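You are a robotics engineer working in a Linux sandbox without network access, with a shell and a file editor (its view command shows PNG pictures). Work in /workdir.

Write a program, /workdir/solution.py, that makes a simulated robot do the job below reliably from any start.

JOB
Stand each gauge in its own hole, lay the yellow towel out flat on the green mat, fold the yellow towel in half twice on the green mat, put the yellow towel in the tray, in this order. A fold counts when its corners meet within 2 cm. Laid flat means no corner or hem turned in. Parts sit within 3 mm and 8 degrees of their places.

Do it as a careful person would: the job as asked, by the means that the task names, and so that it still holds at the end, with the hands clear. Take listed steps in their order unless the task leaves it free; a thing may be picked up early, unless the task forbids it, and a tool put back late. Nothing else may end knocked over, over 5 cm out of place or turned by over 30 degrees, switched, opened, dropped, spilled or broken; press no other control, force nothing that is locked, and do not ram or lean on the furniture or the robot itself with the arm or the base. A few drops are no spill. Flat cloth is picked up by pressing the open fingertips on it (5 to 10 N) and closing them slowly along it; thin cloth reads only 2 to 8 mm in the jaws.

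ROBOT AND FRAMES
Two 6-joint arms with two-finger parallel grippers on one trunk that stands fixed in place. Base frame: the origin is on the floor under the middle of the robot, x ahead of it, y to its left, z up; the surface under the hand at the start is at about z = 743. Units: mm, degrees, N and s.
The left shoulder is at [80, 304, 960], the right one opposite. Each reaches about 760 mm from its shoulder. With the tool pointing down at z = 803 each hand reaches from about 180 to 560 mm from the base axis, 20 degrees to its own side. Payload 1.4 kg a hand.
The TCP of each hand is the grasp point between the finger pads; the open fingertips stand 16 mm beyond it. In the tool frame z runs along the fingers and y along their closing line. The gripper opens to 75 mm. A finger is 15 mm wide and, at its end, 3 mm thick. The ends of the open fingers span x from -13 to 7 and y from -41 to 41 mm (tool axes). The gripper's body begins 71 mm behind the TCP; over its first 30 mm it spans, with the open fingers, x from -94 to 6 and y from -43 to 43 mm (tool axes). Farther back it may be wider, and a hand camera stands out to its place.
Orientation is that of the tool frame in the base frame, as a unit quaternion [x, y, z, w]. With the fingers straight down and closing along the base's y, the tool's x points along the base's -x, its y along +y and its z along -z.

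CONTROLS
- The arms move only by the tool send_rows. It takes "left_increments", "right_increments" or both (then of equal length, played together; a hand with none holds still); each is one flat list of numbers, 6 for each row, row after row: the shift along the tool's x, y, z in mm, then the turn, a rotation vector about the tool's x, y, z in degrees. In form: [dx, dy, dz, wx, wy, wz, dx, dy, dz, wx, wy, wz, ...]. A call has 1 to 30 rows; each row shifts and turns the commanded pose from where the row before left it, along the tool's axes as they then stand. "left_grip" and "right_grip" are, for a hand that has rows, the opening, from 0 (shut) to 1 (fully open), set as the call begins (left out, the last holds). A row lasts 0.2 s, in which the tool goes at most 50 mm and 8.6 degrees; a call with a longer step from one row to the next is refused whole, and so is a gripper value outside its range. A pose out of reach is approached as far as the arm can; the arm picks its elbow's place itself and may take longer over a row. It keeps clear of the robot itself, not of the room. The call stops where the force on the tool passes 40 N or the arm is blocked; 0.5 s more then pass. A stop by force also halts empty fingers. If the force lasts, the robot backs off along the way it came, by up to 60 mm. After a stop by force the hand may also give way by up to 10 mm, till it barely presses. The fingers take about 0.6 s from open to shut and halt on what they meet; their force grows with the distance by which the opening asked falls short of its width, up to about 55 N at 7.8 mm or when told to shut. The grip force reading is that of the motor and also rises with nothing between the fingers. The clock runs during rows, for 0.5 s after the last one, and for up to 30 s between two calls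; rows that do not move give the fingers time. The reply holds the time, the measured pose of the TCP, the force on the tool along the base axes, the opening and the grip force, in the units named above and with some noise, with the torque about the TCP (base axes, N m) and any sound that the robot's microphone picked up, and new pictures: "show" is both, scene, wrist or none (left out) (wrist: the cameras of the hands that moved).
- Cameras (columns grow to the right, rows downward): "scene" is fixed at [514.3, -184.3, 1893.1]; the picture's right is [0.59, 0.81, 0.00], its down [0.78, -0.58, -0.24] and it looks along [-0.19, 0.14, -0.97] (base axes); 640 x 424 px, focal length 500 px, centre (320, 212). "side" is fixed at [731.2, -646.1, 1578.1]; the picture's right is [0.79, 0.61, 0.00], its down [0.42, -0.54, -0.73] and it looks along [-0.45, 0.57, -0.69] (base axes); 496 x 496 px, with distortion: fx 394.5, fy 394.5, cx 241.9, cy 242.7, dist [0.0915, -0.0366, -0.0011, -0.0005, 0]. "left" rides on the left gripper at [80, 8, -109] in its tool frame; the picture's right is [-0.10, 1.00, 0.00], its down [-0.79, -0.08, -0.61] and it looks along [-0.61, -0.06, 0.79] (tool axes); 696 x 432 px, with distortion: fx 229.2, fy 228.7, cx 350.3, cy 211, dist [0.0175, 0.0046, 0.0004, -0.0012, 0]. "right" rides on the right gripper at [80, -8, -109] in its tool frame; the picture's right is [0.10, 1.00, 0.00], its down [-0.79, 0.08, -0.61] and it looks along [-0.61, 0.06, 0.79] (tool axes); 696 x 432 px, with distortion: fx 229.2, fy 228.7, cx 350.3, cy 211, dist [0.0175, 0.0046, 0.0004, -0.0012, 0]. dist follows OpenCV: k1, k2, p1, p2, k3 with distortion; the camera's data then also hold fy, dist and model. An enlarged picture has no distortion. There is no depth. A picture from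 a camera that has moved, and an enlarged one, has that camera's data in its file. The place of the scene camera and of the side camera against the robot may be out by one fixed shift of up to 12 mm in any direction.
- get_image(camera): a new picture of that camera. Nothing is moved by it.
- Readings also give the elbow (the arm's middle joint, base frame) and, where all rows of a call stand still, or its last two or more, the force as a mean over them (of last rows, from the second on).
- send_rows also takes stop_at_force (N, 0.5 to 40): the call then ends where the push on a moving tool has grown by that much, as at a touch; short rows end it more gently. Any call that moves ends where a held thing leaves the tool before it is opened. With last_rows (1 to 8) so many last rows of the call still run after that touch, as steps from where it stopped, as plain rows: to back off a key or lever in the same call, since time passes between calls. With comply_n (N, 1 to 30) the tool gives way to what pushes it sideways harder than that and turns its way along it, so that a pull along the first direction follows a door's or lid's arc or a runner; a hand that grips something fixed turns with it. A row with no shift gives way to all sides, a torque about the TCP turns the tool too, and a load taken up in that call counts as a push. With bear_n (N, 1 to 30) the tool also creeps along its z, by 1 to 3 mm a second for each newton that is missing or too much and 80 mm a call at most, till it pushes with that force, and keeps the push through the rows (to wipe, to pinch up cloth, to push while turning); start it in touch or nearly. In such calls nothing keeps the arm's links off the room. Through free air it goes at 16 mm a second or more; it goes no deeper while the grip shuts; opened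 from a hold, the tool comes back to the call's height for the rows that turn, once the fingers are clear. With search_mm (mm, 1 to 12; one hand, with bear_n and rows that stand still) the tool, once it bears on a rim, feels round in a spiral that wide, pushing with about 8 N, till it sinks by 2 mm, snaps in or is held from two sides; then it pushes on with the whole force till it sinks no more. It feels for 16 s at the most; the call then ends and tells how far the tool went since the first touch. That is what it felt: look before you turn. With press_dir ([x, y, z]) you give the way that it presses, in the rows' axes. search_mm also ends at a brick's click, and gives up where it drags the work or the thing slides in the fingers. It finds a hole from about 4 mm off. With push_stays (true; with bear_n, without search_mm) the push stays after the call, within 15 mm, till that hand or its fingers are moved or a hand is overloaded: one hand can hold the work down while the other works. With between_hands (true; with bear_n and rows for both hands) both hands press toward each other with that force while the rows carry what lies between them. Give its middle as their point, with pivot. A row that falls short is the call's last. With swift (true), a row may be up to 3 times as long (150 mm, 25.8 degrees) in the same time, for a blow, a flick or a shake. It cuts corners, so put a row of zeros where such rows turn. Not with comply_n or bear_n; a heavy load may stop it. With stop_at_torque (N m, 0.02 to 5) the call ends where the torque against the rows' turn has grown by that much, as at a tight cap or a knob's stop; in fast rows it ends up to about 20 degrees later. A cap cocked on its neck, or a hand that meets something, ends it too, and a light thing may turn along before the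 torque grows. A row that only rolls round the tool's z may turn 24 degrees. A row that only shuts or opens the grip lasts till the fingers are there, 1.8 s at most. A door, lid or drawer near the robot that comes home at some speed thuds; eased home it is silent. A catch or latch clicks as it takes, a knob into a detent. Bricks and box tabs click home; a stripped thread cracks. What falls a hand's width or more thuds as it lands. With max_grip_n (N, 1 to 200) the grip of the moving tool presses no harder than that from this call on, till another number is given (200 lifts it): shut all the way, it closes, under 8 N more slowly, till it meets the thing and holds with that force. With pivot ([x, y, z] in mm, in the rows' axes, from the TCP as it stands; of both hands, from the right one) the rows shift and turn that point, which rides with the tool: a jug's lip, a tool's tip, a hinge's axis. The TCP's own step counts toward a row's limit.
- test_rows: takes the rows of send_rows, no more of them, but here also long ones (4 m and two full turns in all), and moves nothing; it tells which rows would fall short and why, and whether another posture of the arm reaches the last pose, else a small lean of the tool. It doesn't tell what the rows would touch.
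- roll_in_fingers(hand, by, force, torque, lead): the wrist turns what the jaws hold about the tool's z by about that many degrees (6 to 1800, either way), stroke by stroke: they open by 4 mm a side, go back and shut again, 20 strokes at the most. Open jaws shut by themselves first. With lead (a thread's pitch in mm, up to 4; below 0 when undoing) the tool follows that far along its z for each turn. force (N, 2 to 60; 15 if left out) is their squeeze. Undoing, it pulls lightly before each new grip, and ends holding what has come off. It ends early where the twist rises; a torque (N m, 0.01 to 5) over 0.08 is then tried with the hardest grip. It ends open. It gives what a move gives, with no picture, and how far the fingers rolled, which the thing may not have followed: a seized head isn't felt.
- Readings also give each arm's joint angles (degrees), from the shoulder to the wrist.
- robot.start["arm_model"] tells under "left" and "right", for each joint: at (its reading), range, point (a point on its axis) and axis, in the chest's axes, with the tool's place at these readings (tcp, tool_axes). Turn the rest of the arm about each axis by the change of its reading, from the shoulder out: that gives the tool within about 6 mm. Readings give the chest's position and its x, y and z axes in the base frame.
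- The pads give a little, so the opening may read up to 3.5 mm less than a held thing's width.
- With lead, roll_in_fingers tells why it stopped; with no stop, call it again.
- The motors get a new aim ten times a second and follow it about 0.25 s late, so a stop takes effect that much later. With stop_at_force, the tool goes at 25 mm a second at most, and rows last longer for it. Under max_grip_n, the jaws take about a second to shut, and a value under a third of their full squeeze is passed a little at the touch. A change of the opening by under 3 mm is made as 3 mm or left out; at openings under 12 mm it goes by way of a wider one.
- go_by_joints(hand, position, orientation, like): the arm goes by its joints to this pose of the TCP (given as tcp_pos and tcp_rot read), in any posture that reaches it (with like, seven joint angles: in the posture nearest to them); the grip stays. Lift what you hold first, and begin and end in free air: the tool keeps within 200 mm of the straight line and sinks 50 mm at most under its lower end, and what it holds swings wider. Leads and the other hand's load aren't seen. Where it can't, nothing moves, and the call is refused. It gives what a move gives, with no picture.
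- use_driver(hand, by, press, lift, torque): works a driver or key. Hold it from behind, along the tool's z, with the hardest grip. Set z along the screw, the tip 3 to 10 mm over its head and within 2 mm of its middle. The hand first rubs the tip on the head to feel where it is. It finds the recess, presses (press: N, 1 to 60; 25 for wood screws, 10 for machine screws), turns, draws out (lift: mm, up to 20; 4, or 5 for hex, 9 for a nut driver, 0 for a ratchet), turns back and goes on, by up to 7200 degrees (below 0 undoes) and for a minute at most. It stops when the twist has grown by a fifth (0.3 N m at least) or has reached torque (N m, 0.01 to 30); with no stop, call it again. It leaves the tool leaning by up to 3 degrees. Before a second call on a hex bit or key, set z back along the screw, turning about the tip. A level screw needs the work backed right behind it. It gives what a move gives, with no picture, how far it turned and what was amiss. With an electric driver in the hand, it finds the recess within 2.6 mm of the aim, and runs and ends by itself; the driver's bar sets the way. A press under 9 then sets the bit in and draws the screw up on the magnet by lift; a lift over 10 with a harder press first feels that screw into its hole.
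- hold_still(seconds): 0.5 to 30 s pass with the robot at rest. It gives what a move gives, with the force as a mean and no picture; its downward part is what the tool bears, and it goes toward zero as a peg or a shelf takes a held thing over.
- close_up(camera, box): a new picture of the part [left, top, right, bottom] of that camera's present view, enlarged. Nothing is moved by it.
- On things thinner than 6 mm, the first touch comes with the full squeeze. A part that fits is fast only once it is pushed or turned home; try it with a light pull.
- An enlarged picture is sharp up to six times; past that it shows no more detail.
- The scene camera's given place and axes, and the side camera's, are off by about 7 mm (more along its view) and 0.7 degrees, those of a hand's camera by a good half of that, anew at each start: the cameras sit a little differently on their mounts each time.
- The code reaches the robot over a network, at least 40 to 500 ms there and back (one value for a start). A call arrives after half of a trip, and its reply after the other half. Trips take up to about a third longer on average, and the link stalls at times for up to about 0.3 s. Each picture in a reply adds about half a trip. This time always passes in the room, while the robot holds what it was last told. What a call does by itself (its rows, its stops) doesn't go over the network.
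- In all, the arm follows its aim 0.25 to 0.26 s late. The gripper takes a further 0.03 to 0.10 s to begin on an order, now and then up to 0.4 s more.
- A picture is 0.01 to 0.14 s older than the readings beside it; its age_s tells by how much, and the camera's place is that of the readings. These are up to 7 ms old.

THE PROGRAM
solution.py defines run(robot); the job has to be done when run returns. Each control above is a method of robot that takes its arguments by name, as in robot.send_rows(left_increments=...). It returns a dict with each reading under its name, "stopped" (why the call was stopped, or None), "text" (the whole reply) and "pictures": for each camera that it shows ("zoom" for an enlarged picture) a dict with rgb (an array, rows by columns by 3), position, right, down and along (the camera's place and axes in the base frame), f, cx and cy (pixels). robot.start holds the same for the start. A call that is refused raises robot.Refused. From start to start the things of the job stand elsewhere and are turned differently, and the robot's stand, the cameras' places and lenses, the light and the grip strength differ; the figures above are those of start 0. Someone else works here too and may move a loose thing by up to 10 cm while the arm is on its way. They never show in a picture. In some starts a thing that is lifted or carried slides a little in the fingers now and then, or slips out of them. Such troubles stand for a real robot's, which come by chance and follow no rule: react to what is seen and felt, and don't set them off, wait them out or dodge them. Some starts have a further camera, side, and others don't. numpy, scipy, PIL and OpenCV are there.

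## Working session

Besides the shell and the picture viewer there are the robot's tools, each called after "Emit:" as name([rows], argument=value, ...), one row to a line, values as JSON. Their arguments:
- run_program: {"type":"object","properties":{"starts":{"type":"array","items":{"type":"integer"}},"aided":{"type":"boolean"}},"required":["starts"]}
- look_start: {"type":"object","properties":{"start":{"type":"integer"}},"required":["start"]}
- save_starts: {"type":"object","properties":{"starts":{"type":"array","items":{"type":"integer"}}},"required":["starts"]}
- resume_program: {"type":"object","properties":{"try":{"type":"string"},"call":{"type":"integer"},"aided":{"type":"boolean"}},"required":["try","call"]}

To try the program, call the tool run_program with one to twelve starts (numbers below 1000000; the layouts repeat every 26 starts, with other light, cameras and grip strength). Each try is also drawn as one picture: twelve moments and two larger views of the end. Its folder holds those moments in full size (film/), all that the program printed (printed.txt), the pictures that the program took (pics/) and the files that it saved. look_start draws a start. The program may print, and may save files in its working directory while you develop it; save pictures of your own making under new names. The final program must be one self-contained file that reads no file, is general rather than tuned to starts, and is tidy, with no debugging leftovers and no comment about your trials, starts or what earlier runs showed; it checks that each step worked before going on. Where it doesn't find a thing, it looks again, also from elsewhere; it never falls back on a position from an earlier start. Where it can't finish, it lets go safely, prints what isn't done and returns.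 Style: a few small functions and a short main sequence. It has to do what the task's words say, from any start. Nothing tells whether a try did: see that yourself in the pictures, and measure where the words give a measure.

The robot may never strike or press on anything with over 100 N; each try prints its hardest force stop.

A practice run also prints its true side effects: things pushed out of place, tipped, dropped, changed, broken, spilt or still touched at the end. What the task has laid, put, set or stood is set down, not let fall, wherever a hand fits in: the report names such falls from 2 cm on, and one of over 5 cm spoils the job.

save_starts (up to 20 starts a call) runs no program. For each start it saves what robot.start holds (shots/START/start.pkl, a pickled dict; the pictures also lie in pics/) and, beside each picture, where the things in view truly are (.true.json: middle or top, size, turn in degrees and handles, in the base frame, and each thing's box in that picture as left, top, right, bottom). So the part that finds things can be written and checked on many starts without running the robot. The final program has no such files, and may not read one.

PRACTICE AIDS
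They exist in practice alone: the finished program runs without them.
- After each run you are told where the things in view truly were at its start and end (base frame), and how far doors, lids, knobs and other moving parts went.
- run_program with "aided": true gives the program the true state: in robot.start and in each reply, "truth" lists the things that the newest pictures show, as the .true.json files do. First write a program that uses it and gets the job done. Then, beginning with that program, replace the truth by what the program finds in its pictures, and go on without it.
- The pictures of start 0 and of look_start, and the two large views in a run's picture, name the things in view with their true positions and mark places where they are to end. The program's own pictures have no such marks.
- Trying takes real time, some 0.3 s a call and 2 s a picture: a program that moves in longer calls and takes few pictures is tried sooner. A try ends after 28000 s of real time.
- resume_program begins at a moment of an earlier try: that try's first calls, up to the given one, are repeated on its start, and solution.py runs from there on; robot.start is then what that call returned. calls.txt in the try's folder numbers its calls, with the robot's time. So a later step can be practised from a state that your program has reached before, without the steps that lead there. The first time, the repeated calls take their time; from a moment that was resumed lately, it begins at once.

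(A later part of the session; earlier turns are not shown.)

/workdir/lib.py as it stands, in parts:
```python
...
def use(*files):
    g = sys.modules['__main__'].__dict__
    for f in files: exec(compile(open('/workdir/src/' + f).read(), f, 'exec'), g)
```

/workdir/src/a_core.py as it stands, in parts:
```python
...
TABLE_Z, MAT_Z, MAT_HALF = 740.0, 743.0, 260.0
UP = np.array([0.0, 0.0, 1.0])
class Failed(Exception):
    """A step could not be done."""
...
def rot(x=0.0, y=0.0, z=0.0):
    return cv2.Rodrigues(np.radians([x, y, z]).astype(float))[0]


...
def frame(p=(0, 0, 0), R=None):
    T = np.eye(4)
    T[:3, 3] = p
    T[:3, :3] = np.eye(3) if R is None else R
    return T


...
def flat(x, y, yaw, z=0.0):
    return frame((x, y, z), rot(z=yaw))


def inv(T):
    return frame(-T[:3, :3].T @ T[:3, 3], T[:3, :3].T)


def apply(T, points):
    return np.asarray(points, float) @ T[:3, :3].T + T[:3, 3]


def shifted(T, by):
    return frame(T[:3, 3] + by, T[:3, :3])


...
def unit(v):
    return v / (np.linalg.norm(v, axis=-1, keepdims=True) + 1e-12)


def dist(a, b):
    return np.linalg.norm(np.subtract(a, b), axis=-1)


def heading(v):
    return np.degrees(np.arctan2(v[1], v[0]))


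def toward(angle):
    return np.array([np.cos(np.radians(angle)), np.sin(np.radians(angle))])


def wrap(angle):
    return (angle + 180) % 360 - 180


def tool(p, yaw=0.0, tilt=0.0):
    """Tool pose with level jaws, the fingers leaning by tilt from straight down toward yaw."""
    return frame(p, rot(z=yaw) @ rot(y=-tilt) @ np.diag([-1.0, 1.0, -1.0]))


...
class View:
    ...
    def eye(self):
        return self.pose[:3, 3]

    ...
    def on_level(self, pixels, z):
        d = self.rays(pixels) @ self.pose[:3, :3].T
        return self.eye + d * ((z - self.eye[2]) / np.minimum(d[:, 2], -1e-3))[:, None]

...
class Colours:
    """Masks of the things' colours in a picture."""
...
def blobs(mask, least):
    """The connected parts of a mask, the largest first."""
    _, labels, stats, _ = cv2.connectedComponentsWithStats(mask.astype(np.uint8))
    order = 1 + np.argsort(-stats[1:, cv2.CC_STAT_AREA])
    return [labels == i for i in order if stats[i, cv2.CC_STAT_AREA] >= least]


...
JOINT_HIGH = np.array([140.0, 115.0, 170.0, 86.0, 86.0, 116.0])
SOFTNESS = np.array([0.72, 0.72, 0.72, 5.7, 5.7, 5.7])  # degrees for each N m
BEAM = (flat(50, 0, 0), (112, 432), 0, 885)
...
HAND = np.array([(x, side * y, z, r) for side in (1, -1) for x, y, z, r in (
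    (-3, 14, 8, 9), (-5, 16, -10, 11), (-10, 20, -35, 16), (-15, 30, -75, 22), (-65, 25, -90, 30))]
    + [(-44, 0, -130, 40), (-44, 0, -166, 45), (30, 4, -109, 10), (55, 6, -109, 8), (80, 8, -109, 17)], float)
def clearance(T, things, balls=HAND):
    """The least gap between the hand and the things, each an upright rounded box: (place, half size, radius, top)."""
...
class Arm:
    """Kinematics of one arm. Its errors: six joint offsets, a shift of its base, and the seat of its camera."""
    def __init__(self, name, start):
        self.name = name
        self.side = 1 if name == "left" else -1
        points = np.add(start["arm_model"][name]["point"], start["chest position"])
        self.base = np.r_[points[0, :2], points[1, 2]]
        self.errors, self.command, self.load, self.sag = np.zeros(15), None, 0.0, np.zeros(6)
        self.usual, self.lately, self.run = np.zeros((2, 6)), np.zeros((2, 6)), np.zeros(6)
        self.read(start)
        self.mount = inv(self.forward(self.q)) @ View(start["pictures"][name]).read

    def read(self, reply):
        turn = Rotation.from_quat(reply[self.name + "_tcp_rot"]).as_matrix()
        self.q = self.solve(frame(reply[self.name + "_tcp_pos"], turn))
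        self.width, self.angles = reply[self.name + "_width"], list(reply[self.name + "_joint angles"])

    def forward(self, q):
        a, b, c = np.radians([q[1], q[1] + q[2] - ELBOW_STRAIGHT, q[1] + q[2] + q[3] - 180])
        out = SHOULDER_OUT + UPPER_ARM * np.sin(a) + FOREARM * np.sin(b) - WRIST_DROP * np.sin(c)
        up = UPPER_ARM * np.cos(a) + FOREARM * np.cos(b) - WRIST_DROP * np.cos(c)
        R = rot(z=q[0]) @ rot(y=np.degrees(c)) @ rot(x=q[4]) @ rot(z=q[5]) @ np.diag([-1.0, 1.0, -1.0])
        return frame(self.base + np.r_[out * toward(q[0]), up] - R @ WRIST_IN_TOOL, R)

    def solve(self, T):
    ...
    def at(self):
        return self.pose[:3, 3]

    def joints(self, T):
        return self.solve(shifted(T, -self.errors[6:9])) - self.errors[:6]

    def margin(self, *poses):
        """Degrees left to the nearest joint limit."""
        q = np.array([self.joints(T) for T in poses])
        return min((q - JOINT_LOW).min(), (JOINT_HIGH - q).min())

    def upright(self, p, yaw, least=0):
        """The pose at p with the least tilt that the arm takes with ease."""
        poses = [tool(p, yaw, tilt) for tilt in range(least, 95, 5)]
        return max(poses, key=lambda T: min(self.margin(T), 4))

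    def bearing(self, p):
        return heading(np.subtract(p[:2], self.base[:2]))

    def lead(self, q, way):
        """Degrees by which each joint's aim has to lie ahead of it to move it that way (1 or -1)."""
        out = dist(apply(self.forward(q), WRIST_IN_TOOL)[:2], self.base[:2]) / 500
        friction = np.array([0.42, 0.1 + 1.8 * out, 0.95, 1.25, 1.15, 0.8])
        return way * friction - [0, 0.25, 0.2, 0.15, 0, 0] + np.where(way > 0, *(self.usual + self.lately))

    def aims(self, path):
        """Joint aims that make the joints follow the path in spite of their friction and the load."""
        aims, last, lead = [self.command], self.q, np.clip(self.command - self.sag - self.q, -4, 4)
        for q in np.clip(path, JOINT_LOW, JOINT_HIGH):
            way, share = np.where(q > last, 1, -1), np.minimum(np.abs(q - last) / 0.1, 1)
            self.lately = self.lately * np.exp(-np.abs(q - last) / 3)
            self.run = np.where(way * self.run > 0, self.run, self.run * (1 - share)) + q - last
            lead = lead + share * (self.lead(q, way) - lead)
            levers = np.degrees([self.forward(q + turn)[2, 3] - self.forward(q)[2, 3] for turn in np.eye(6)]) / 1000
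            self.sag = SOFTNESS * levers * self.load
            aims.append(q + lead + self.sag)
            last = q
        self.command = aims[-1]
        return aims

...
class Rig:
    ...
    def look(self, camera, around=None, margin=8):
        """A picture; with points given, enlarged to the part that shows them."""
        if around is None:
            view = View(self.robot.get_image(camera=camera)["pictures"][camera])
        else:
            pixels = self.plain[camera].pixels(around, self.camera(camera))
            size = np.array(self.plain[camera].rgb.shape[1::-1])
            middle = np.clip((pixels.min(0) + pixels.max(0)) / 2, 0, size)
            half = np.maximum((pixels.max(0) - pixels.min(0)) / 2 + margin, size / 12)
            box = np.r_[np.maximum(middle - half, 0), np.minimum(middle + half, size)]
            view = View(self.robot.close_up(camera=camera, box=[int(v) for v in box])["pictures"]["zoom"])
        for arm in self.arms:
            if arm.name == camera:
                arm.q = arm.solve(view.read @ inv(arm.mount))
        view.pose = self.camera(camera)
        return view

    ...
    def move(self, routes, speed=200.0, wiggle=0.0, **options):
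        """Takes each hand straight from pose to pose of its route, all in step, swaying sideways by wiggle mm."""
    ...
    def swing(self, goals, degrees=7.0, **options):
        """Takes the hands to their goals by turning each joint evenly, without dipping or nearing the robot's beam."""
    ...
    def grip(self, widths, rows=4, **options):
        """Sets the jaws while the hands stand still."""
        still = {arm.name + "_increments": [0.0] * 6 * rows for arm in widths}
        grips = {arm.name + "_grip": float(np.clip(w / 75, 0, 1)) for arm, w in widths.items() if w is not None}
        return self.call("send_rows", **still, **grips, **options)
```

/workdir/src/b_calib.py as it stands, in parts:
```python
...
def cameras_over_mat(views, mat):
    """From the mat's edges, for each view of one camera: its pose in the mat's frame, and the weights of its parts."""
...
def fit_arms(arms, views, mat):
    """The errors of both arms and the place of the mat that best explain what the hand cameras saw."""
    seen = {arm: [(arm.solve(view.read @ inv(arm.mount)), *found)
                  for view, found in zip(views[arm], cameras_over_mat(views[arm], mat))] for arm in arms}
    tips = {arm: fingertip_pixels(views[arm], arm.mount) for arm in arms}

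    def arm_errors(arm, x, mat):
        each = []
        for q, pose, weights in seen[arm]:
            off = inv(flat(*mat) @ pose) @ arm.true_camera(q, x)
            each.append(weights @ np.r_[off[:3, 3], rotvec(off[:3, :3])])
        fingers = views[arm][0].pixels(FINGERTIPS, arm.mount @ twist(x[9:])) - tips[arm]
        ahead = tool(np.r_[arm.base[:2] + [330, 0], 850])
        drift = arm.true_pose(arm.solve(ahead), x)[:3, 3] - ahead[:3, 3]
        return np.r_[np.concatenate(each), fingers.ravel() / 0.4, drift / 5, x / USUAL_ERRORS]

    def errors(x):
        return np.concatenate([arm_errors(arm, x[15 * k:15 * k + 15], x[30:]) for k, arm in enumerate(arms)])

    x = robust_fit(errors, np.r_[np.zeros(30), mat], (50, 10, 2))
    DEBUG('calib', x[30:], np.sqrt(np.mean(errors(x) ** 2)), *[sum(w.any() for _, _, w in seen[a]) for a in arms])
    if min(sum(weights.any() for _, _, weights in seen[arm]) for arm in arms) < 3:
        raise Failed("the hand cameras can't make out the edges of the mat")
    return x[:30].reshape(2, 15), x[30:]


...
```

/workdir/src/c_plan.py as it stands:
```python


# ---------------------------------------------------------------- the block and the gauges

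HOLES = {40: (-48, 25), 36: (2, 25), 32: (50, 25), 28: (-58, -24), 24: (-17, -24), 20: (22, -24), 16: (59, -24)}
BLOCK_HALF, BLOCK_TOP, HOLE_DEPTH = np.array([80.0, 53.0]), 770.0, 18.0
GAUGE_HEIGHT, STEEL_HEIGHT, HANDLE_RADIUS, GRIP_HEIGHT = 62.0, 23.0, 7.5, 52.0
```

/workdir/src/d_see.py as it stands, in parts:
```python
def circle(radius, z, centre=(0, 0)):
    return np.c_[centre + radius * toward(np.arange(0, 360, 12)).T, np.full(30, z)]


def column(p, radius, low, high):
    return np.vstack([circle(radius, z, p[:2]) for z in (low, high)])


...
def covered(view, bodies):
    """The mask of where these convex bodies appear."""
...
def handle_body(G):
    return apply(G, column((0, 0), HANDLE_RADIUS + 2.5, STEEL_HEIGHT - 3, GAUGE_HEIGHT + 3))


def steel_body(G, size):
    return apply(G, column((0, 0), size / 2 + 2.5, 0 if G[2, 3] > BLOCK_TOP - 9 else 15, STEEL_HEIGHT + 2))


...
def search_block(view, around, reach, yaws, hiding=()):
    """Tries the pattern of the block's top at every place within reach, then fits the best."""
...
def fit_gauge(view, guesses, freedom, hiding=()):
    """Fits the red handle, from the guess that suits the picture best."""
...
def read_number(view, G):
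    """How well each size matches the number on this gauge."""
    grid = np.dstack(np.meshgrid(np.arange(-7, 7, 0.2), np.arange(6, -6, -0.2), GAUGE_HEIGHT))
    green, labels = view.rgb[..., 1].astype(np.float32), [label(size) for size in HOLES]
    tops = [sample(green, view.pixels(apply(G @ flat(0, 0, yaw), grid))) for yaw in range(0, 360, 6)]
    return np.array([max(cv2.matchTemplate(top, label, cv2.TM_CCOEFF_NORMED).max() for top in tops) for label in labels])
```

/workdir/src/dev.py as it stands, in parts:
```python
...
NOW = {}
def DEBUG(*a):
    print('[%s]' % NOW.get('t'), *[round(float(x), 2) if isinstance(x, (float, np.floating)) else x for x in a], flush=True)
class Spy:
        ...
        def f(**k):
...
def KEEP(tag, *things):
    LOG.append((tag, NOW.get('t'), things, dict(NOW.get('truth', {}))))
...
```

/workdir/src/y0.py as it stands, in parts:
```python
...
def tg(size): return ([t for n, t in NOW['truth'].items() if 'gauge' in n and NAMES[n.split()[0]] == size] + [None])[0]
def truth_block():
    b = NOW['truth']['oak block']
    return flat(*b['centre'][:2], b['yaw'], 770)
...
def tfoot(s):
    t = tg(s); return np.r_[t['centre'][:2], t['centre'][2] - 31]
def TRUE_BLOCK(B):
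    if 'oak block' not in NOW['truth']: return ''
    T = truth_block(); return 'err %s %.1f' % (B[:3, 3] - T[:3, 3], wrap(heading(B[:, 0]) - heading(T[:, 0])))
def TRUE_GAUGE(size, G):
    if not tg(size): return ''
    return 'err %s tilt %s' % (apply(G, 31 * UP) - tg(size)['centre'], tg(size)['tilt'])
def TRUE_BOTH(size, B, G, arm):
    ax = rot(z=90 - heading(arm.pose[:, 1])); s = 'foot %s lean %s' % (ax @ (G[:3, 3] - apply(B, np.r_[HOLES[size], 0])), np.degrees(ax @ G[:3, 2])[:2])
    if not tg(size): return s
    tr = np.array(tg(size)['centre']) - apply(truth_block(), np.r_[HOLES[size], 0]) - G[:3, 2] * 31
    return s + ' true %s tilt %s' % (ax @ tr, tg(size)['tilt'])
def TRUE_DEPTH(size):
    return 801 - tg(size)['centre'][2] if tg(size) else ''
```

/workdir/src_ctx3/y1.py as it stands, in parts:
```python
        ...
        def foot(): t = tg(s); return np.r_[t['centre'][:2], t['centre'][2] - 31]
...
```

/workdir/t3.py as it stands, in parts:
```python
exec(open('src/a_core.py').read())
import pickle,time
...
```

```bash
cd /workdir; python3 - <<'EOF'
s=open('src/a_core.py').read()
s=s.replace('''SOFTNESS =''','''PLAY = np.array([0.165, 0, 0, 0, 0, 0])  # degrees by which a joint trails its motor
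SOFTNESS =''')
s=s.replace('''        self.usual, self.lately, self.run = np.zeros((2, 6)), np.zeros((2, 6)), np.zeros(6)
''','''        self.usual, self.lately, self.run, self.q = np.zeros((2, 6)), np.zeros((2, 6)), np.zeros(6), np.zeros(6)
''')
s=s.replace('''        self.mount = inv(self.forward(self.q)) @ View''','''        self.mount = inv(self.forward(self.motors)) @ View''')
s=s.replace('''        self.q = self.solve(frame(reply[self.name + "_tcp_pos"], turn))
''','''        self.follow(frame(reply[self.name + "_tcp_pos"], turn))
''')
s=s.replace('''    def forward(self, q):''','''    def follow(self, T):
        """Takes in the tool's pose as the motors tell it."""
        self.motors = self.solve(T)
        self.q = np.clip(self.q, self.motors - PLAY, self.motors + PLAY)

    def forward(self, q):''')
s=s.replace("        return way * friction - [0,","        return way * (friction + PLAY) - [0,")
s=s.replace('''        self.command = aims[-1]
        return aims''','''        self.command, self.q = aims[-1], last - self.run
        return aims''')
s=s.replace('''                arm.q = arm.solve(view.read @ inv(arm.mount))
''','''                arm.follow(view.read @ inv(arm.mount))
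                view.q = arm.q
''')
s=s.replace("self.errors, self.command, self.load, self.sag = np.zeros(15), None, 0.0, np.zeros(6)","self.errors, self.command, self.held, self.load, self.sag = np.zeros(15), None, None, 0.0, np.zeros(6)")
open('src/a_core.py','w').write(s)
s=open('src/b_calib.py').read()
s=s.replace("""[(arm.solve(view.read @ inv(arm.mount)), *found)
                  for view, found in zip(views[arm], cameras_over_mat(views[arm], mat))] for arm in arms}""","""[(view.q, *found) for view, found in zip(views[arm], cameras_over_mat(views[arm], mat))]
            for arm in arms}""")
open('src/b_calib.py','w').write(s)
EOF
cat > src/e_gauges.py <<'EOF'


# ---------------------------------------------------------------- finding the block and the gauges

class Bench:
    """What is known of the block and the gauges: the pose of the block's top, and of each gauge's foot."""

    def __init__(self):
        self.block, self.gauges = None, {}

    def hole(self, size, depth=0.0):
        return apply(self.block, np.r_[HOLES[size], -depth])

    def seated(self, size):
        return dist(self.gauges[size][:3, 3], self.hole(size, HOLE_DEPTH)) < 5

    def others(self, size):
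        return [(other, G) for other, G in self.gauges.items() if other != size]

    def things(self, but=None):
        """What is in the hand's way."""
        things = [(flat(0, 0, 0), (2000, 2000), 0, TABLE_Z - 5), (self.block, BLOCK_HALF, 0, BLOCK_TOP), BEAM[:2] + (18, 900)]
        for size, G in self.others(but):
            for z, radius in ((0, size / 2), (STEEL_HEIGHT, size / 2), (GAUGE_HEIGHT, HANDLE_RADIUS)):
                p = apply(G, z * UP)
                things.append((flat(p[0], p[1], 0), (0, 0), radius, p[2] + radius * np.hypot(*G[2, :2])))
        return things

    def handles(self, but=None):
        return [handle_body(G) for _, G in self.others(but)]


def spread(G, reach, step):
    return [shifted(G, (x, y, 0)) for x in range(-reach, reach + 1, step) for y in range(-reach, reach + 1, step)]


def at_height(view, G, z):
    """The gauge moved along the line of sight till its foot is at this height."""
    sight = apply(G, GRIP_HEIGHT * UP) - view.eye
    return shifted(G, sight * (z - G[2, 3]) / sight[2])


def over_bench(rig, view, mask, z=TABLE_Z + 45):
    """The parts of a mask that lie over the table to the left of the mat's middle, each with its place."""
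    for part in blobs(mask, 20):
        p = view.on_level(np.argwhere(part).mean(0)[::-1], z)[0]
        if abs(p[0] - rig.mat[0]) < MAT_HALF + 80 and 50 < p[1] - rig.mat[1] < 750:
            yield part, p


def find_block(rig, view):
    for _, p in list(over_bench(rig, view, ndimage.binary_opening(Colours(view.rgb).oak)))[:3]:
        zoom = rig.look("left", column(p, 125, BLOCK_TOP, BLOCK_TOP))
        block, share = search_block(zoom, p, 70, range(0, 360, 4))
        KEEP('block', zoom, block); OUT('block', share, block[:3, 3], heading(block[:, 0]), TRUE_BLOCK(block))
        if share > 0.42:
            return block


def on_its_support(view, G, bench):
    """Where on the line of sight the gauge can stand: in a hole, on the block or on the table."""
    for size in HOLES:
        if dist(at_height(view, G, BLOCK_TOP - HOLE_DEPTH)[:2, 3], bench.hole(size)[:2]) < 4.5:
            return frame(bench.hole(size, HOLE_DEPTH))
    on_block = (np.abs(inv(bench.block) @ at_height(view, G, TABLE_Z)[:, 3])[:2] < BLOCK_HALF).all()
    return frame(at_height(view, G, BLOCK_TOP if on_block else TABLE_Z)[:3, 3])


def find_gauges(rig, view, bench):
    """Looks closely at each red thing that is not known yet, and reads its number. Gives the places of the rest."""
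    red, rest = Colours(view.rgb).red & ~covered(view, bench.handles()), []
    while any(over_bench(rig, view, red)):
        part, p = next(over_bench(rig, view, red))
        zoom = rig.look("left", column(p, 30, TABLE_Z + 10, TABLE_Z + 85))
        G, share = fit_gauge(zoom, spread(flat(p[0], p[1], 0, TABLE_Z), 24, 3), (5, 5, 6, 0.3, 0.3), bench.handles())
        scores = read_number(zoom, G)
        size, handle = list(HOLES)[scores.argmax()], covered(view, [handle_body(G)])
        KEEP('gauge', size, zoom, G)
        OUT('gauge', size, share, scores.max(), G[:3, 3], TRUE_GAUGE(size, on_its_support(zoom, G, bench)))
        if share > 0.4 and scores.max() > 0.76 and size not in bench.gauges and (handle & part).any():
            bench.gauges[size] = on_its_support(zoom, G, bench)
            red &= ~ndimage.binary_dilation(handle)
        else:
            rest.append(view.on_level(np.argwhere(part).mean(0)[::-1], TABLE_Z + 15)[0])
            red &= ~part
    return rest


def between_rays(views, points):
    """Where the lines of sight through these points meet."""
    across = [np.eye(3) - np.outer(*[unit(p - view.eye)] * 2) for view, p in zip(views, points)]
    return np.linalg.solve(sum(across), sum(A @ view.eye for A, view in zip(across, views)))


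def gauge_along(middle, axis):
    """The pose of a gauge, from the middle of its handle and the way its top points."""
    side = unit(np.cross(axis, [0.6, 0.8, 0.1]))
    return frame(middle - 44 * axis, np.c_[np.cross(side, axis), side, axis])


def find_fallen(rig, bench, p):
    """The pose of a gauge that lies or leans near p, from two close views; None if there is no such gauge."""
    arm, views, poses = rig.left, [], []
    for side in (1, -1):
        over = p[:2] + np.array([0, side * 45]) @ rot(z=-arm.bearing(p))[:2, :2]
        over = arm.base[:2] + unit(over - arm.base[:2]) * np.clip(dist(over, arm.base[:2]) - 10, 230, 520)
        rig.swing({arm: arm.upright(np.r_[over, 900], arm.bearing(p))}, grips={arm: 75})
        view = rig.look("left", column(p, 65, TABLE_Z, BLOCK_TOP + 20))
        parts = blobs(Colours(view.rgb).red & ~covered(view, bench.handles()), 200)
        if not parts:
            return None
        middle = view.on_level(np.argwhere(parts[0]).mean(0)[::-1], p[2])[0]
        guesses = [[gauge_along(middle, np.r_[toward(a + b), 0]) for b in range(0, 45, 9)] for a in range(0, 360, 45)]
        views.append(view)
        poses.append(max((fit_gauge(view, some, (4, 4, 4, 10, 10), bench.handles()) for some in guesses),
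                         key=lambda fit: fit[1])[0])
    for _ in range(3):
        low, high = (between_rays(views, [apply(G, z * UP) for G in poses]) for z in (28, 60))
        G = gauge_along((low + high) / 2, unit(high - low))
        poses, shares = zip(*(fit_gauge(view, [G], (1.5, 1.5, 1.5, 2, 2), bench.handles()) for view in views))
    for view in views: KEEP('fallen', view, G)
    OUT('fallen', shares, apply(G, 31 * UP), G[:3, 2], dist(low, high), [(t['centre'], t['tilt'], t['yaw']) for n, t in NOW['truth'].items() if t.get('tilt', 0) > 5])
    return G if min(shares) > 0.4 and abs(dist(low, high) - 32) < 6 else None


def survey(rig):
    """Looks over the bench from one place after another till the block and all the gauges are found."""
    bench, arm, odd = Bench(), rig.left, []
    near, middle = rig.mat[0] - MAT_HALF, rig.mat[1] + 430
    for k, (x, y, z, yaw, tilt) in enumerate(((80, 0, 1010, 0, 0), (190, 0, 1000, 0, 20), (130, -130, 980, 35, 15),
                                              (130, 100, 980, -30, 15), (250, -20, 960, 0, 35), (50, -60, 960, 20, 0))):
        rig.swing({arm: arm.upright((near + x, middle + y, z), yaw, tilt)}, grips={arm: 75})
        view = rig.look("left")
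        KEEP('survey', view)
        if bench.block is None:
            bench.block = find_block(rig, view)
        if bench.block is not None:
            odd = find_gauges(rig, view, bench) + odd
        while k >= 2 and odd and len(bench.gauges) < len(HOLES):
            p = odd.pop()
            odd = [other for other in odd if dist(other, p) > 25]
            G = find_fallen(rig, bench, p)
            if G is not None:
                missing = [size for size in HOLES if size not in bench.gauges]
                bench.gauges[min(missing, key=lambda size: abs(TABLE_Z + size / 2 - G[2, 3]))] = G
        if len(bench.gauges) == len(HOLES):
            break
    if bench.block is None:
        raise Failed("the block was not found")
    return bench


# ---------------------------------------------------------------- moving the gauges

FINGERS = np.array([(x, side * y, z) for side in (1, -1) for x, y, z in ((-13, 12, 18), (8, 12, 18), (-60, 45, -71), (9, 45, -71))])
SIGHT = np.array([(80 * t, 8 * t, -109 * t, 8) for t in np.arange(0.2, 0.9, 0.1)])


def room(arm, T, things):
    """How easily the hand gets to this pose and up from it: 10 at best, and below 0 it doesn't."""
    spare = min(arm.margin(T, shifted(T, 80 * UP)) - 1, 10)
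    if spare < -5:
        return spare
    return min(spare, 2 * clearance(T, things) - 8, max(clearance(T, things[1:], SIGHT), 0) + 5)


def best_of(arm, poses, things):
    """The easiest of these poses for the hand, with its worth."""
    return max(((room(arm, T, things) - abs(arm.joints(T)[4:]).sum() / 80, T) for T in poses), key=lambda o: o[0])


def grips_on(G, tilt):
    """The ways to hold a gauge by its handle at this angle to it, with the fingertips above the table."""
    for yaw in range(0, 360, 10):
        T = G @ tool(GRIP_HEIGHT * UP, yaw, tilt)
        sunk = TABLE_Z + 1 - (apply(T, HAND[:, :3])[[0, 5], 2] - 9).min()
        if T[2, 2] < -0.3 and sunk < -12 * T[2, 2]:
            yield T @ frame(max(sunk, 0) / T[2, 2] * UP)


def turned_about(p, T):
    return [frame(p) @ flat(0, 0, yaw) @ frame(-p) @ T for yaw in range(0, 360, 10)]


def plan_seating(arm, bench, size):
    """Poses of one tilt for taking a standing gauge and for seating it, with their worth."""
    things, bottom = bench.things(but=size), bench.hole(size, HOLE_DEPTH)
    rim = bench.hole(size) + np.r_[10 * toward(arm.bearing(bottom)), 0]
    options = []
    for tilt in (0, 10, 20, 30, 35, 40, 45, 50, 55, 60, 65):
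        (a, take), (b, seat) = (best_of(arm, grips_on(G, tilt), things) for G in (bench.gauges[size], frame(bottom)))
        leaning = tool(rim + GRIP_HEIGHT * UP, heading(seat[:, 1]) - 90, tilt - 10)
        options.append((min(a, b, room(arm, leaning, things)) - abs(tilt - 30) / 20, take, seat))
    return max(options, key=lambda option: option[0])


def free_place(rig, bench, size):
    """A place on the table within easy reach that is well clear of everything."""
    places = [np.r_[rig.left.base[:2] + r * toward(a), 0] for r in (340, 380, 420) for a in range(-50, 41, 5)]
    places = [p for p in places if 150 < p[1] - rig.mat[1] < 560 and abs(p[1] - rig.mat[1] - MAT_HALF) > 30
              and p[0] > rig.mat[0] - MAT_HALF + 50]
    p = max(places, key=lambda p: clearance(frame(p + 750 * UP), bench.things(but=size)[1:], np.zeros((1, 4))))
    return p + (MAT_Z if p[1] - rig.mat[1] < MAT_HALF else TABLE_Z) * UP


def plan_aside(rig, bench, size, held):
    """Where to set a held gauge down: upright if the grip allows, else lying with its top toward the robot."""
    arm, p, things = rig.left, free_place(rig, bench, size), bench.things(but=size)
    worth, T = best_of(arm, turned_about(p, frame(p) @ inv(held)), things)
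    if worth > 0:
        return worth, T
    lying = gauge_along(p + size / 2 * UP, -np.r_[toward(arm.bearing(p)), 0])
    worth, T = best_of(arm, [lying @ flat(0, 0, roll) @ inv(held) for roll in range(0, 360, 5)], things)
    return min(worth, 0) - 1, T


def plan_righting(rig, bench, size):
    """The pose for taking a gauge so that it can be set down in the best way."""
    G, options = bench.gauges[size], []
    for tilt in (0, 20, 35, 45, 55, 65, 90, 110, 130, -35, -45, -55, -65, -90, -110, -130):
        poses = list(grips_on(G, tilt))
        if poses:
            worth, T = best_of(rig.left, poses, bench.things(but=size))
            options.append((min(worth, plan_aside(rig, bench, size, inv(T) @ G)[0]) if worth > -3 else worth, T))
    OUT('righting', [round(o[0], 1) for o in options])
    return max(options, key=lambda option: option[0])[1]


def take_gauge(rig, bench, size, T):
    """Takes the gauge by its handle and lifts it."""
    arm, G, others = rig.left, bench.gauges[size], bench.handles(but=size)
    grip, arm.command = inv(G) @ T, None
    rig.swing({arm: shifted(T, max(75, 865 - T[2, 3]) * UP)}, grips={arm: 42})
    view = rig.look("left", column(apply(G, 40 * UP), 40, G[2, 3], apply(G, GAUGE_HEIGHT * UP)[2]))
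    found, share = fit_gauge(view, spread(G, 15, 3), (5, 5, 1.5, 0.3, 0.3), others)
    G = at_height(view, found, G[2, 3])
    KEEP('over', size, view, G); OUT('over', share, TRUE_GAUGE(size, G), read_number(view, G).max())
    if share < 0.4 or G[2, 2] > 0.99 and list(HOLES)[read_number(view, G).argmax()] != size:
        raise Failed(f"gauge {size} is no longer where it was seen")
    for speed in (100, 40, 40, 40):
        rig.move({arm: [G @ grip]}, speed)
        view = rig.look("left", apply(G, column((0, 0), 17, 20, 68)))
        guesses = [near for z in (-3, 0, 3) for near in spread(shifted(G, z * UP), 3, 3)]
        found, share = fit_gauge(view, guesses, (2.5, 2.5, 2.5, 0.3, 0.3), others)
        if share > 0.5:
            sight = unit(apply(found, GRIP_HEIGHT * UP) - view.eye)
            G = shifted(found, sight * (sight @ (G - found)[:3, 3]))
        KEEP('around', size, view, G); OUT(' around', share, TRUE_GAUGE(size, G), 'off', (G @ grip)[:3, 3] - arm.at)
        if dist((G @ grip)[:3, 3], arm.at) < 3:
            break
    held = inv(arm.pose) @ G
    held[1, 3] -= apply(held, GRIP_HEIGHT * UP)[1]
    rig.grip({arm: 0}, 1, max_grip_n=200)
    OUT(' width', arm.width)
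    if not 11 < arm.width < 17:
        raise Failed(f"the fingers missed gauge {size}")
    arm.held, arm.load = held, 0.1 + size ** 2 / 720
    rig.move({arm: [shifted(arm.pose, max(88, 880 - arm.at[2]) * UP)]}, 150, rest=0)


def let_go(rig):
    """Opens the fingers and draws the hand back and up."""
    arm = rig.left
    rig.grip({arm: 32}, 1)
    arm.held, arm.load = None, 0.0
    rig.move({arm: [shifted(arm.pose, max(30, 875 - arm.at[2]) * UP)]}, 150, rest=0)


def set_aside(rig, bench, size):
    arm = rig.left
    _, T = plan_aside(rig, bench, size, arm.held)
    rig.move({arm: [shifted(arm.pose, max(0, 900 - arm.at[2]) * UP)]}, 100, rest=0)
    rig.swing({arm: shifted(T, (900 - T[2, 3]) * UP)})
    rig.move({arm: [shifted(T, 12 * UP)]}, 100)
    arm.load = -1.0
    rig.move({arm: [shifted(T, -3 * UP)]}, 15, pressing=True)
    OUT('aside', arm.at - T[:3, 3], tg(size))
    let_go(rig)


def see_gauge_and_hole(rig, bench, size):
    """Places the block and the gauge in the hand from one picture. Gives the gauge's pose in the hand."""
    arm = rig.left
    G = arm.pose @ arm.held
    view = rig.look("left", np.vstack([column(bench.hole(size), 55, BLOCK_TOP, BLOCK_TOP), apply(G, circle(12, 70))]))
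    others = [body for body in bench.handles(but=size) if dist(body[0], view.eye) > 0]
    G, share = fit_gauge(view, [G @ frame(slid * UP) for slid in (0, 4, -4, -8)], (0.4, 0.4, 1.5, 0.2, 0.2), others)
    hiding = others + [steel_body(S, other) for other, S in bench.others(size) + [(size, G)]]
    block, block_share = search_block(view, bench.block[:2, 3], 14, [heading(bench.block[:, 0])],
                                      hiding + [handle_body(G), apply(arm.pose, FINGERS)])
    KEEP('both', size, view, block, G); OUT('  both', block_share, share, TRUE_BOTH(size, block, G, rig.left), 'moved', (inv(arm.held) @ inv(arm.pose) @ G)[:3, 3])
    if block_share < 0.4:
        raise Failed("the block is no longer where it was seen")
    for other, S in bench.others(size):
        if S[2, 3] > TABLE_Z + 6:
            bench.gauges[other] = block @ inv(bench.block) @ S
    bench.block = block
    return inv(arm.pose) @ G


def seat_gauge(rig, bench, size, yaw):
    """Sets the gauge's leading edge into its hole, feels it forward and stands it up. Tells whether it went in."""
    arm, ahead, held, weight = rig.left, np.r_[toward(yaw), 0], rig.left.held, rig.left.load
    lean = 0.6 * np.degrees(np.arccos(size / (size + 1)))

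    def hand(offset, lean):
        axis = unit(bench.block[:3, 2] + np.tan(np.radians(lean)) * ahead)
        side = unit(np.cross(axis, ahead))
        G = frame(bench.hole(size) + offset, np.c_[np.cross(side, axis), side, axis])
        return G @ flat(0, 0, 90 - heading(held[1])) @ inv(held)

    rig.move({arm: [hand(20 * UP - 12 * ahead, lean)]}, 100)
    held = see_gauge_and_hole(rig, bench, size)
    for k in range(4):
        T = hand(-4 * ahead, lean)
        sight = unit(apply(T, held[:3, 3]) - apply(T, arm.mount[:3, 3]))
        hover = shifted(T, 2 * UP - 8 * sight)
        off = apply(hover, held[:3, 3]) - apply(arm.pose, held[:3, 3])
        if k and abs(off @ np.cross(UP, ahead)) < 1.5 and np.linalg.norm(off) < 4:
            break
        rig.move({arm: [hover]}, 40)
        held = see_gauge_and_hole(rig, bench, size)
    rig.move({arm: [hand(-4 * ahead, lean), hand(-4 * ahead - 5 * UP, lean)]}, 15, pressing=True, rest=0)
    rig.move({arm: [hand(4 * ahead - 10 * UP, lean)]}, 4, wiggle=1.0, pressing=True, rest=0)
    arm.load = -1.5
    rig.move({arm: [hand(ahead - 14 * UP, lean / 3), hand(-22 * UP, 0)]}, 15, wiggle=1.0, pressing=True)
    arm.load = weight
    depth = (bench.hole(size) - apply(arm.pose, held[:3, 3]))[2]
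    OUT('RESULT', size, 'depth', depth, 'true', TRUE_DEPTH(size), 'looks', k)
    return depth > 11


def move_gauge(rig, bench, size):
    """Brings one gauge into its hole."""
    arm = rig.left
    worth, take, seat = plan_seating(arm, bench, size)
    OUT('GAUGE', size, 'worth', worth, 'tilt', np.degrees(np.arccos(-take[2, 2])))
    take_gauge(rig, bench, size, take)
    rig.swing({arm: shifted(seat, 72 * UP)})
    see_gauge_and_hole(rig, bench, size)
    for _ in range(3):
        if seat_gauge(rig, bench, size, heading(seat[:, 1]) - 90):
            bench.gauges[size] = frame(bench.hole(size, HOLE_DEPTH))
            return let_go(rig)
        rig.move({arm: [shifted(arm.pose, 25 * UP)]}, 50, rest=0)
    raise Failed(f"gauge {size} would not go into its hole")


def stand_gauges(rig):
    """Stands each gauge in its hole, the farthest hole first, and looks the bench over again after any trouble."""
    arm = rig.left
    for _ in range(12):
        bench = survey(rig)
        loose = [size for size in bench.gauges if not bench.seated(size)]
        askew = [size for size in loose if bench.gauges[size][2, 2] < 0.99 or bench.gauges[size][2, 3] > TABLE_Z + 6]
        OUT('SURVEY', sorted(bench.gauges), 'loose', loose, 'askew', askew)
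        if not loose and len(bench.gauges) == len(HOLES):
            return
        try:
            for size in askew[:1] or sorted(loose, key=lambda size: -dist(bench.hole(size)[:2], arm.base[:2])):
                if askew:
                    take_gauge(rig, bench, size, plan_righting(rig, bench, size))
                    set_aside(rig, bench, size)
                else:
                    move_gauge(rig, bench, size)
        except Failed as trouble:
            DEBUG('TROUBLE', str(trouble)[:70]); OUT('TROUBLE', trouble, arm.width, tg(size))
            KEEP('trouble', size, rig.look('left'))
            if arm.held is not None and arm.width > 9:
                set_aside(rig, bench, size)
            else:
                let_go(rig)
    raise Failed("not all the gauges stand in their holes")
EOF
./build.sh a_core.py b_calib.py c_plan.py d_see.py e_gauges.py dev.py y0.py z3.py
cat > t27.py <<'EOF'
from lib import *
use('a_core.py','b_calib.py','c_plan.py','d_see.py','e_gauges.py','dev.py','y0.py')
OUT=lambda *a:None
class R: pass
def world(s):
    st=pickle.load(open('shots/%d/start.pkl'%s,'rb')); rig=R(); rig.left=Arm('left',st)
    NOW['truth']={t['name']:t for f in glob.glob('shots/%d/pics/*.true.json'%s) for t in json.load(open(f))['things']}
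    rig.mat=np.r_[NOW['truth']['green mat']['top'][:2],0]
    b=Bench(); b.block=truth_block(); b.gauges={k:frame(tfoot(k)) for k in HOLES if tg(k)}
    return rig,b
if __name__=='__main__':
  for s in range(26):
    rig,b=world(s); arm=rig.left; o=[];t0=time.time()
    for size in sorted(b.gauges,key=lambda size:-dist(b.hole(size)[:2],arm.base[:2])):
        w,take,seat=plan_seating(arm,b,size); o.append('%d:%.0f/%.0f'%(size,w,np.degrees(np.arccos(-take[2,2])))); b.gauges[size]=frame(b.hole(size,18))
    near,middle=rig.mat[0]-260,rig.mat[1]+430
    m=[round(arm.margin(arm.upright((near+x,middle+y,z),yaw,tilt))) for x,y,z,yaw,tilt in ((80, 0, 1010, 0, 0), (190, 0, 1000, 0, 20), (130, -130, 980, 35, 15),(130, 100, 980, -30, 15), (250, -20, 960, 0, 35), (50, -60, 960, 20, 0))]
    print(s,*o,min(m),round(time.time()-t0))
EOF
python3 t27.py
```

```text
0 16:9/40 32:10/35 20:-3/0 36:10/30 24:-6/30 28:7/20 40:9/30 7 3
1 40:8/40 28:9/40 36:9/30 24:3/30 20:4/55 32:10/30 16:-3/20 8 3
2 40:-6/45 28:9/45 24:-6/35 36:10/35 20:5/30 32:10/30 16:3/20 8 3
3 16:9/45 20:-0/65 24:7/60 28:8/45 32:10/35 36:10/35 40:10/35 5 3
4 28:-33/65 40:-10/65 24:5/60 36:9/50 20:2/50 32:9/40 16:0/40 5 3
5 16:9/50 20:-2/65 32:9/45 24:-3/35 36:10/35 28:-0/30 40:10/30 8 3
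6 32:9/45 36:8/45 40:8/45 16:10/35 20:7/50 28:10/35 24:6/45 8 3
7 16:8/55 32:9/50 20:5/45 36:9/40 24:10/35 40:10/30 28:10/30 7 3
8 32:10/30 36:10/30 40:10/30 16:10/30 20:5/30 24:6/35 28:9/30 8 3
9 28:9/55 40:9/50 24:4/45 36:9/40 20:2/35 16:-0/30 32:9/30 8 3
10 16:9/30 32:-1/10 20:7/10 36:-6/30 24:9/10 40:10/30 28:10/30 8 3
11 32:10/30 40:10/30 36:10/30 16:9/30 28:9/30 20:9/30 24:9/30 8 3
12 16:8/55 32:9/50 20:1/65 24:-4/45 36:9/40 28:-1/35 40:10/30 6 3
13 16:10/30 28:10/30 20:9/35 24:9/30 32:10/30 40:10/30 36:10/30 5 3
14 40:9/30 32:10/30 36:-5/30 28:-6/35 16:10/30 24:9/30 20:9/30 8 3
15 40:8/55 28:7/55 36:9/45 24:-2/45 32:9/40 20:-4/35 16:-4/35 6 3
16 28:8/60 24:1/65 40:9/50 20:-2/55 36:9/40 16:-2/65 32:10/30 6 3
17 16:8/40 32:10/35 20:8/30 36:-6/35 24:10/30 40:10/30 28:9/30 7 3
18 16:-14/65 32:8/65 20:5/50 36:8/50 24:9/45 40:10/35 28:10/35 5 3
19 32:8/50 16:9/45 20:2/40 36:9/40 24:2/30 40:10/30 28:7/20 6 3
20 16:-49/60 32:-23/65 20:1/65 36:8/60 24:-1/55 28:3/50 40:9/50 5 2
21 40:7/55 28:9/50 36:8/50 24:-4/45 32:9/40 20:-3/35 16:-2/35 8 3
22 40:9/35 28:10/35 24:10/30 36:-6/35 20:3/20 32:10/30 16:1/10 8 3
23 28:10/35 16:10/35 24:9/35 20:6/45 40:10/30 32:10/30 36:10/30 6 3
24 28:8/50 24:9/45 20:-11/65 16:-13/65 40:10/35 36:9/35 32:10/35 7 2
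25 40:9/40 36:10/35 28:10/35 32:10/35 24:7/60 20:3/0 16:6/0 8 3
```

```bash
cd /workdir; cat > t28.py <<'EOF'
exec(open('t27.py').read().split("if __name__")[0])
for s in (0,2,4,10,18,20,24):
    rig,b=world(s); arm=rig.left
    for size in sorted(b.gauges,key=lambda size:-dist(b.hole(size)[:2],arm.base[:2])):
        w,take,seat=plan_seating(arm,b,size)
        if w<0:
            tilt=np.degrees(np.arccos(-take[2,2])); th=b.things(size)
            rim = b.hole(size) + np.r_[10 * toward(arm.bearing(b.hole(size))), 0]
            lean=tool(rim + GRIP_HEIGHT * UP, heading(seat[:, 1]) - 90, tilt - 10)
            def parts(T):
                g=[clearance(T,th,HAND[i:i+1]) for i in range(len(HAND))]
                return 'm%.0f c%.0f(ball %d) turn %.0f'%(arm.margin(T,shifted(T,80*UP)),min(g),np.argmin(g),wrap(heading(T[:,1])-90-arm.bearing(T[:3,3])))
            print(s,size,round(w),round(tilt),'r',round(dist(b.hole(size)[:2],arm.base[:2])),'| take',parts(take),'| seat',parts(seat),'| lean',parts(lean))
        b.gauges[size]=frame(b.hole(size,18))
EOF
python3 t28.py
```

```text
0 20 -3 0 r 519 | take m29 c11(ball 12) turn -63 | seat m1 c13(ball 1) turn -115 | lean m3 c5(ball 0) turn -115
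0 24 -6 30 r 482 | take m-4 c-18(ball 3) turn 20 | seat m56 c14(ball 0) turn -4 | lean m32 c5(ball 0) turn -4
2 40 -6 45 r 579 | take m-2 c6(ball 4) turn 84 | seat m58 c21(ball 0) turn 3 | lean m27 c38(ball 0) turn 3
2 24 -6 35 r 536 | take m-4 c-17(ball 8) turn 18 | seat m57 c16(ball 0) turn -1 | lean m25 c8(ball 0) turn -1
4 28 -33 65 r 682 | take m13 c14(ball 14) turn 3 | seat m18 c24(ball 14) turn -36 | lean m-31 c41(ball 5) turn -36
4 40 -10 65 r 667 | take m27 c14(ball 14) turn 3 | seat m40 c18(ball 0) turn 28 | lean m-8 c16(ball 0) turn 28
10 32 -1 10 r 429 | take m19 c4(ball 8) turn -47 | seat m29 c15(ball 6) turn 4 | lean m4 c18(ball 5) turn 4
10 36 -6 30 r 381 | take m-4 c-17(ball 14) turn -12 | seat m44 c20(ball 0) turn 5 | lean m45 c18(ball 5) turn 5
18 16 -14 65 r 656 | take m16 c14(ball 14) turn -66 | seat m37 c24(ball 0) turn 37 | lean m-11 c41(ball 0) turn 37
20 16 -49 60 r 716 | take m15 c15(ball 7) turn 44 | seat m-7 c2(ball 14) turn -2 | lean m-46 c40(ball 5) turn -2
20 32 -23 65 r 697 | take m12 c14(ball 14) turn 35 | seat m31 c17(ball 5) turn -16 | lean m-21 c15(ball 5) turn -16
20 24 -1 55 r 643 | take m57 c24(ball 8) turn -5 | seat m47 c13(ball 0) turn -1 | lean m5 c4(ball 0) turn -1
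24 20 -11 65 r 583 | take m-6 c-40(ball 11) turn -63 | seat m27 c10(ball 5) turn -59 | lean m10 c9(ball 5) turn -59
24 16 -13 65 r 581 | take m11 c14(ball 14) turn 22 | seat m25 c9(ball 5) turn -63 | lean m-10 c8(ball 5) turn -63
```

```bash
cd /workdir; python3 - <<'EOF'
s=open('src/e_gauges.py').read()
s=s.replace('''    if spare < -5:
        return spare
''','''    if spare < 0:
        return spare - 15
''')
a=s.index("def plan_seating"); b=s.index("def free_place")
s=s[:a]+'''def plan_seating(arm, bench, size):
    """Poses of one tilt for taking a standing gauge and for seating it, and which way it is to lean at the rim.

    Gives None if the gauge had better be moved to a free place first."""
    things, options = bench.things(but=size), []
    for tilt in (0, 10, 20, 30, 35, 40, 45, 50, 55, 60, 65):
        taking, take = best_of(arm, grips_on(bench.gauges[size], tilt), things)
        for way in (1, -1):
            seats = [(min(room(arm, T, things), room(arm, leaning(T, way), things)) - ease(arm, T), T)
                     for T in grips_on(frame(bench.hole(size, HOLE_DEPTH)), tilt)]
            seating, seat = max(seats, key=lambda option: option[0])
            less = abs(tilt - 30) / 20 + (way < 0)
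            options.append((min(taking, seating) - less, seating - less, take, seat, way))
    best = max(options, key=lambda option: option[0])
    OUT('worth', best[0], max(option[1] for option in options), 'tilt', np.degrees(np.arccos(-best[2][2, 2])), best[4])
    return best[2:] if best[0] > min(max(option[1] for option in options) - 4, 0) else None


def leaning(T, way):
    """Where the hand is while the gauge that it would seat from T leans on the hole's rim."""
    foot = T[:3, 3] - GRIP_HEIGHT * UP
    return frame(foot + HOLE_DEPTH * UP, rot(*(9 * way * T[:3, 1]))) @ frame(-foot) @ T


'''+s[b:]
s=s.replace('''def best_of(arm, poses, things):
    """The easiest of these poses for the hand, with its worth."""
    return max(((room(arm, T, things) - abs(arm.joints(T)[4:]).sum() / 80, T) for T in poses), key=lambda o: o[0])
''','''def ease(arm, T):
    return np.abs(arm.joints(T)[4:]).sum() / 80


def best_of(arm, poses, things):
    """The easiest of these poses for the hand, with its worth."""
    return max(((room(arm, T, things) - ease(arm, T), T) for T in poses), key=lambda option: option[0])
''')
s=s.replace("def seat_gauge(rig, bench, size, yaw):","def seat_gauge(rig, bench, size, yaw, way):")
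s=s.replace("rig.left, np.r_[toward(yaw), 0], rig.left.held","rig.left, way * np.r_[toward(yaw), 0], rig.left.held")
s=s.replace("flat(0, 0, 90 - heading(held[1]))","flat(0, 0, 90 * way - heading(held[1]))")
s=s.replace("hand(20 * UP - 12 * ahead, lean)","hand(20 * UP - 12 * way * ahead, lean)")
s=s.replace('''    worth, take, seat = plan_seating(arm, bench, size)
    OUT('GAUGE', size, 'worth', worth, 'tilt', np.degrees(np.arccos(-take[2, 2])))
''','''    OUT('GAUGE', size)
    take, seat, way = plan
''').replace("def move_gauge(rig, bench, size):","def move_gauge(rig, bench, size, plan):").replace("heading(seat[:, 1]) - 90):\n            bench","heading(seat[:, 1]) - 90, way):\n            bench")
s=s.replace('''                if askew:
                    take_gauge(rig, bench, size, plan_righting(rig, bench, size))
                    set_aside(rig, bench, size)
                else:
                    move_gauge(rig, bench, size)
''','''                plan = None if askew else plan_seating(arm, bench, size)
                if plan is None:
                    take_gauge(rig, bench, size, plan_righting(rig, bench, size))
                    set_aside(rig, bench, size)
                    break
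                move_gauge(rig, bench, size, plan)
''')
open('src/e_gauges.py','w').write(s)
s=open('t27.py').read()
s=s.replace("OUT=lambda *a:None","def OUT(*a): NOW['o']=a").replace("w,take,seat=plan_seating(arm,b,size); o.append('%d:%.0f/%.0f'%(size,w,np.degrees(np.arccos(-take[2,2]))))","p=plan_seating(arm,b,size); a=NOW['o']; o.append('%d:%.0f/%.0f%s%s'%(size,a[1],a[4],'b'*(a[5]<0),' STAGE(%.0f)'%a[2] if p is None else ''))")
open('t27.py','w').write(s)
EOF
python3 t27.py
```

```text
0 16:10/35 32:10/35 20:-13/50 STAGE(10) 36:10/30 24:-17/30 STAGE(10) 28:9/30 40:9/30 7 6
1 40:9/30b 28:10/35 36:9/30 24:10/30 20:9/30 32:10/30 16:10/30 8 6
2 40:2/30b 28:9/40 24:-16/30 STAGE(10) 36:10/30 20:10/30 32:10/30 16:10/30 8 6
3 16:9/45 20:6/55b 24:7/45b 28:8/45 32:10/35 36:10/30 40:10/30 5 6
4 28:8/55b 40:8/50b 24:8/45b 36:9/50 20:9/50 32:9/40 16:9/40 5 4
5 16:9/50 20:9/30b 32:9/40 24:8/40 36:10/35 28:9/30 40:10/30 8 6
6 32:9/45 36:9/30b 40:9/30b 16:10/35 20:8/30b 28:10/30 24:8/30b 8 5
7 16:8/40b 32:9/50 20:9/30b 36:9/40 24:10/35 40:10/30 28:10/30 7 5
8 32:10/30 36:10/30 40:10/30 16:10/30 20:9/30 24:9/30 28:9/30 8 7
9 28:9/55 40:9/50 24:9/30b 36:9/40 20:9/35 16:10/30 32:9/30 8 5
10 16:9/30 32:8/0 20:10/30 36:-17/30 STAGE(10) 24:10/30 40:10/30 28:10/30 8 8
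11 32:10/30 40:10/30 36:10/30 16:9/30 28:9/30 20:9/30 24:8/20 8 7
12 16:8/45b 32:9/50 20:9/35b 24:8/30b 36:9/40 28:9/35 40:10/30 6 5
13 16:10/30 28:10/30 20:9/35 24:8/30b 32:10/30 40:10/30 36:10/30 5 7
14 40:9/30 32:10/30 36:-16/35 STAGE(10) 28:-2/0 STAGE(10) 16:10/30 24:9/30 20:8/30b 8 8
15 40:8/55 28:8/50 36:9/45 24:9/30b 32:10/35 20:9/30b 16:9/30 6 5
16 28:9/55 24:9/35b 40:9/50 20:9/30b 36:9/40 16:9/30b 32:10/30 6 6
17 16:9/35 32:10/35 20:10/30 36:-6/0 STAGE(10) 24:10/30 40:10/30 28:9/30 7 7
18 16:7/50b 32:8/45b 20:8/40b 36:8/45 24:9/45 40:10/35 28:10/35 5 5
19 32:8/35b 16:9/45 20:9/40 36:10/35 24:10/30 40:10/30 28:10/30 6 6
20 16:-25/60b 32:7/60b 20:7/55b 36:8/45b 24:8/55 28:9/50 40:9/45 5 4
21 40:7/55 28:9/50 36:9/45 24:9/30b 32:9/40 20:9/30b 16:9/30 8 5
22 40:9/35 28:10/35 24:10/30 36:-8/0 STAGE(10) 20:9/30 32:10/30 16:10/30 8 7
23 28:10/35 16:10/35 24:9/35 20:8/30b 40:10/30 32:10/30 36:10/30 6 6
24 28:9/35b 24:9/45 20:7/40b 16:6/55b 40:10/35 36:9/35 32:10/30 7 5
25 40:9/40 36:10/35 28:10/35 32:10/30 24:9/30 20:4/0 16:7/10b 8 6
```

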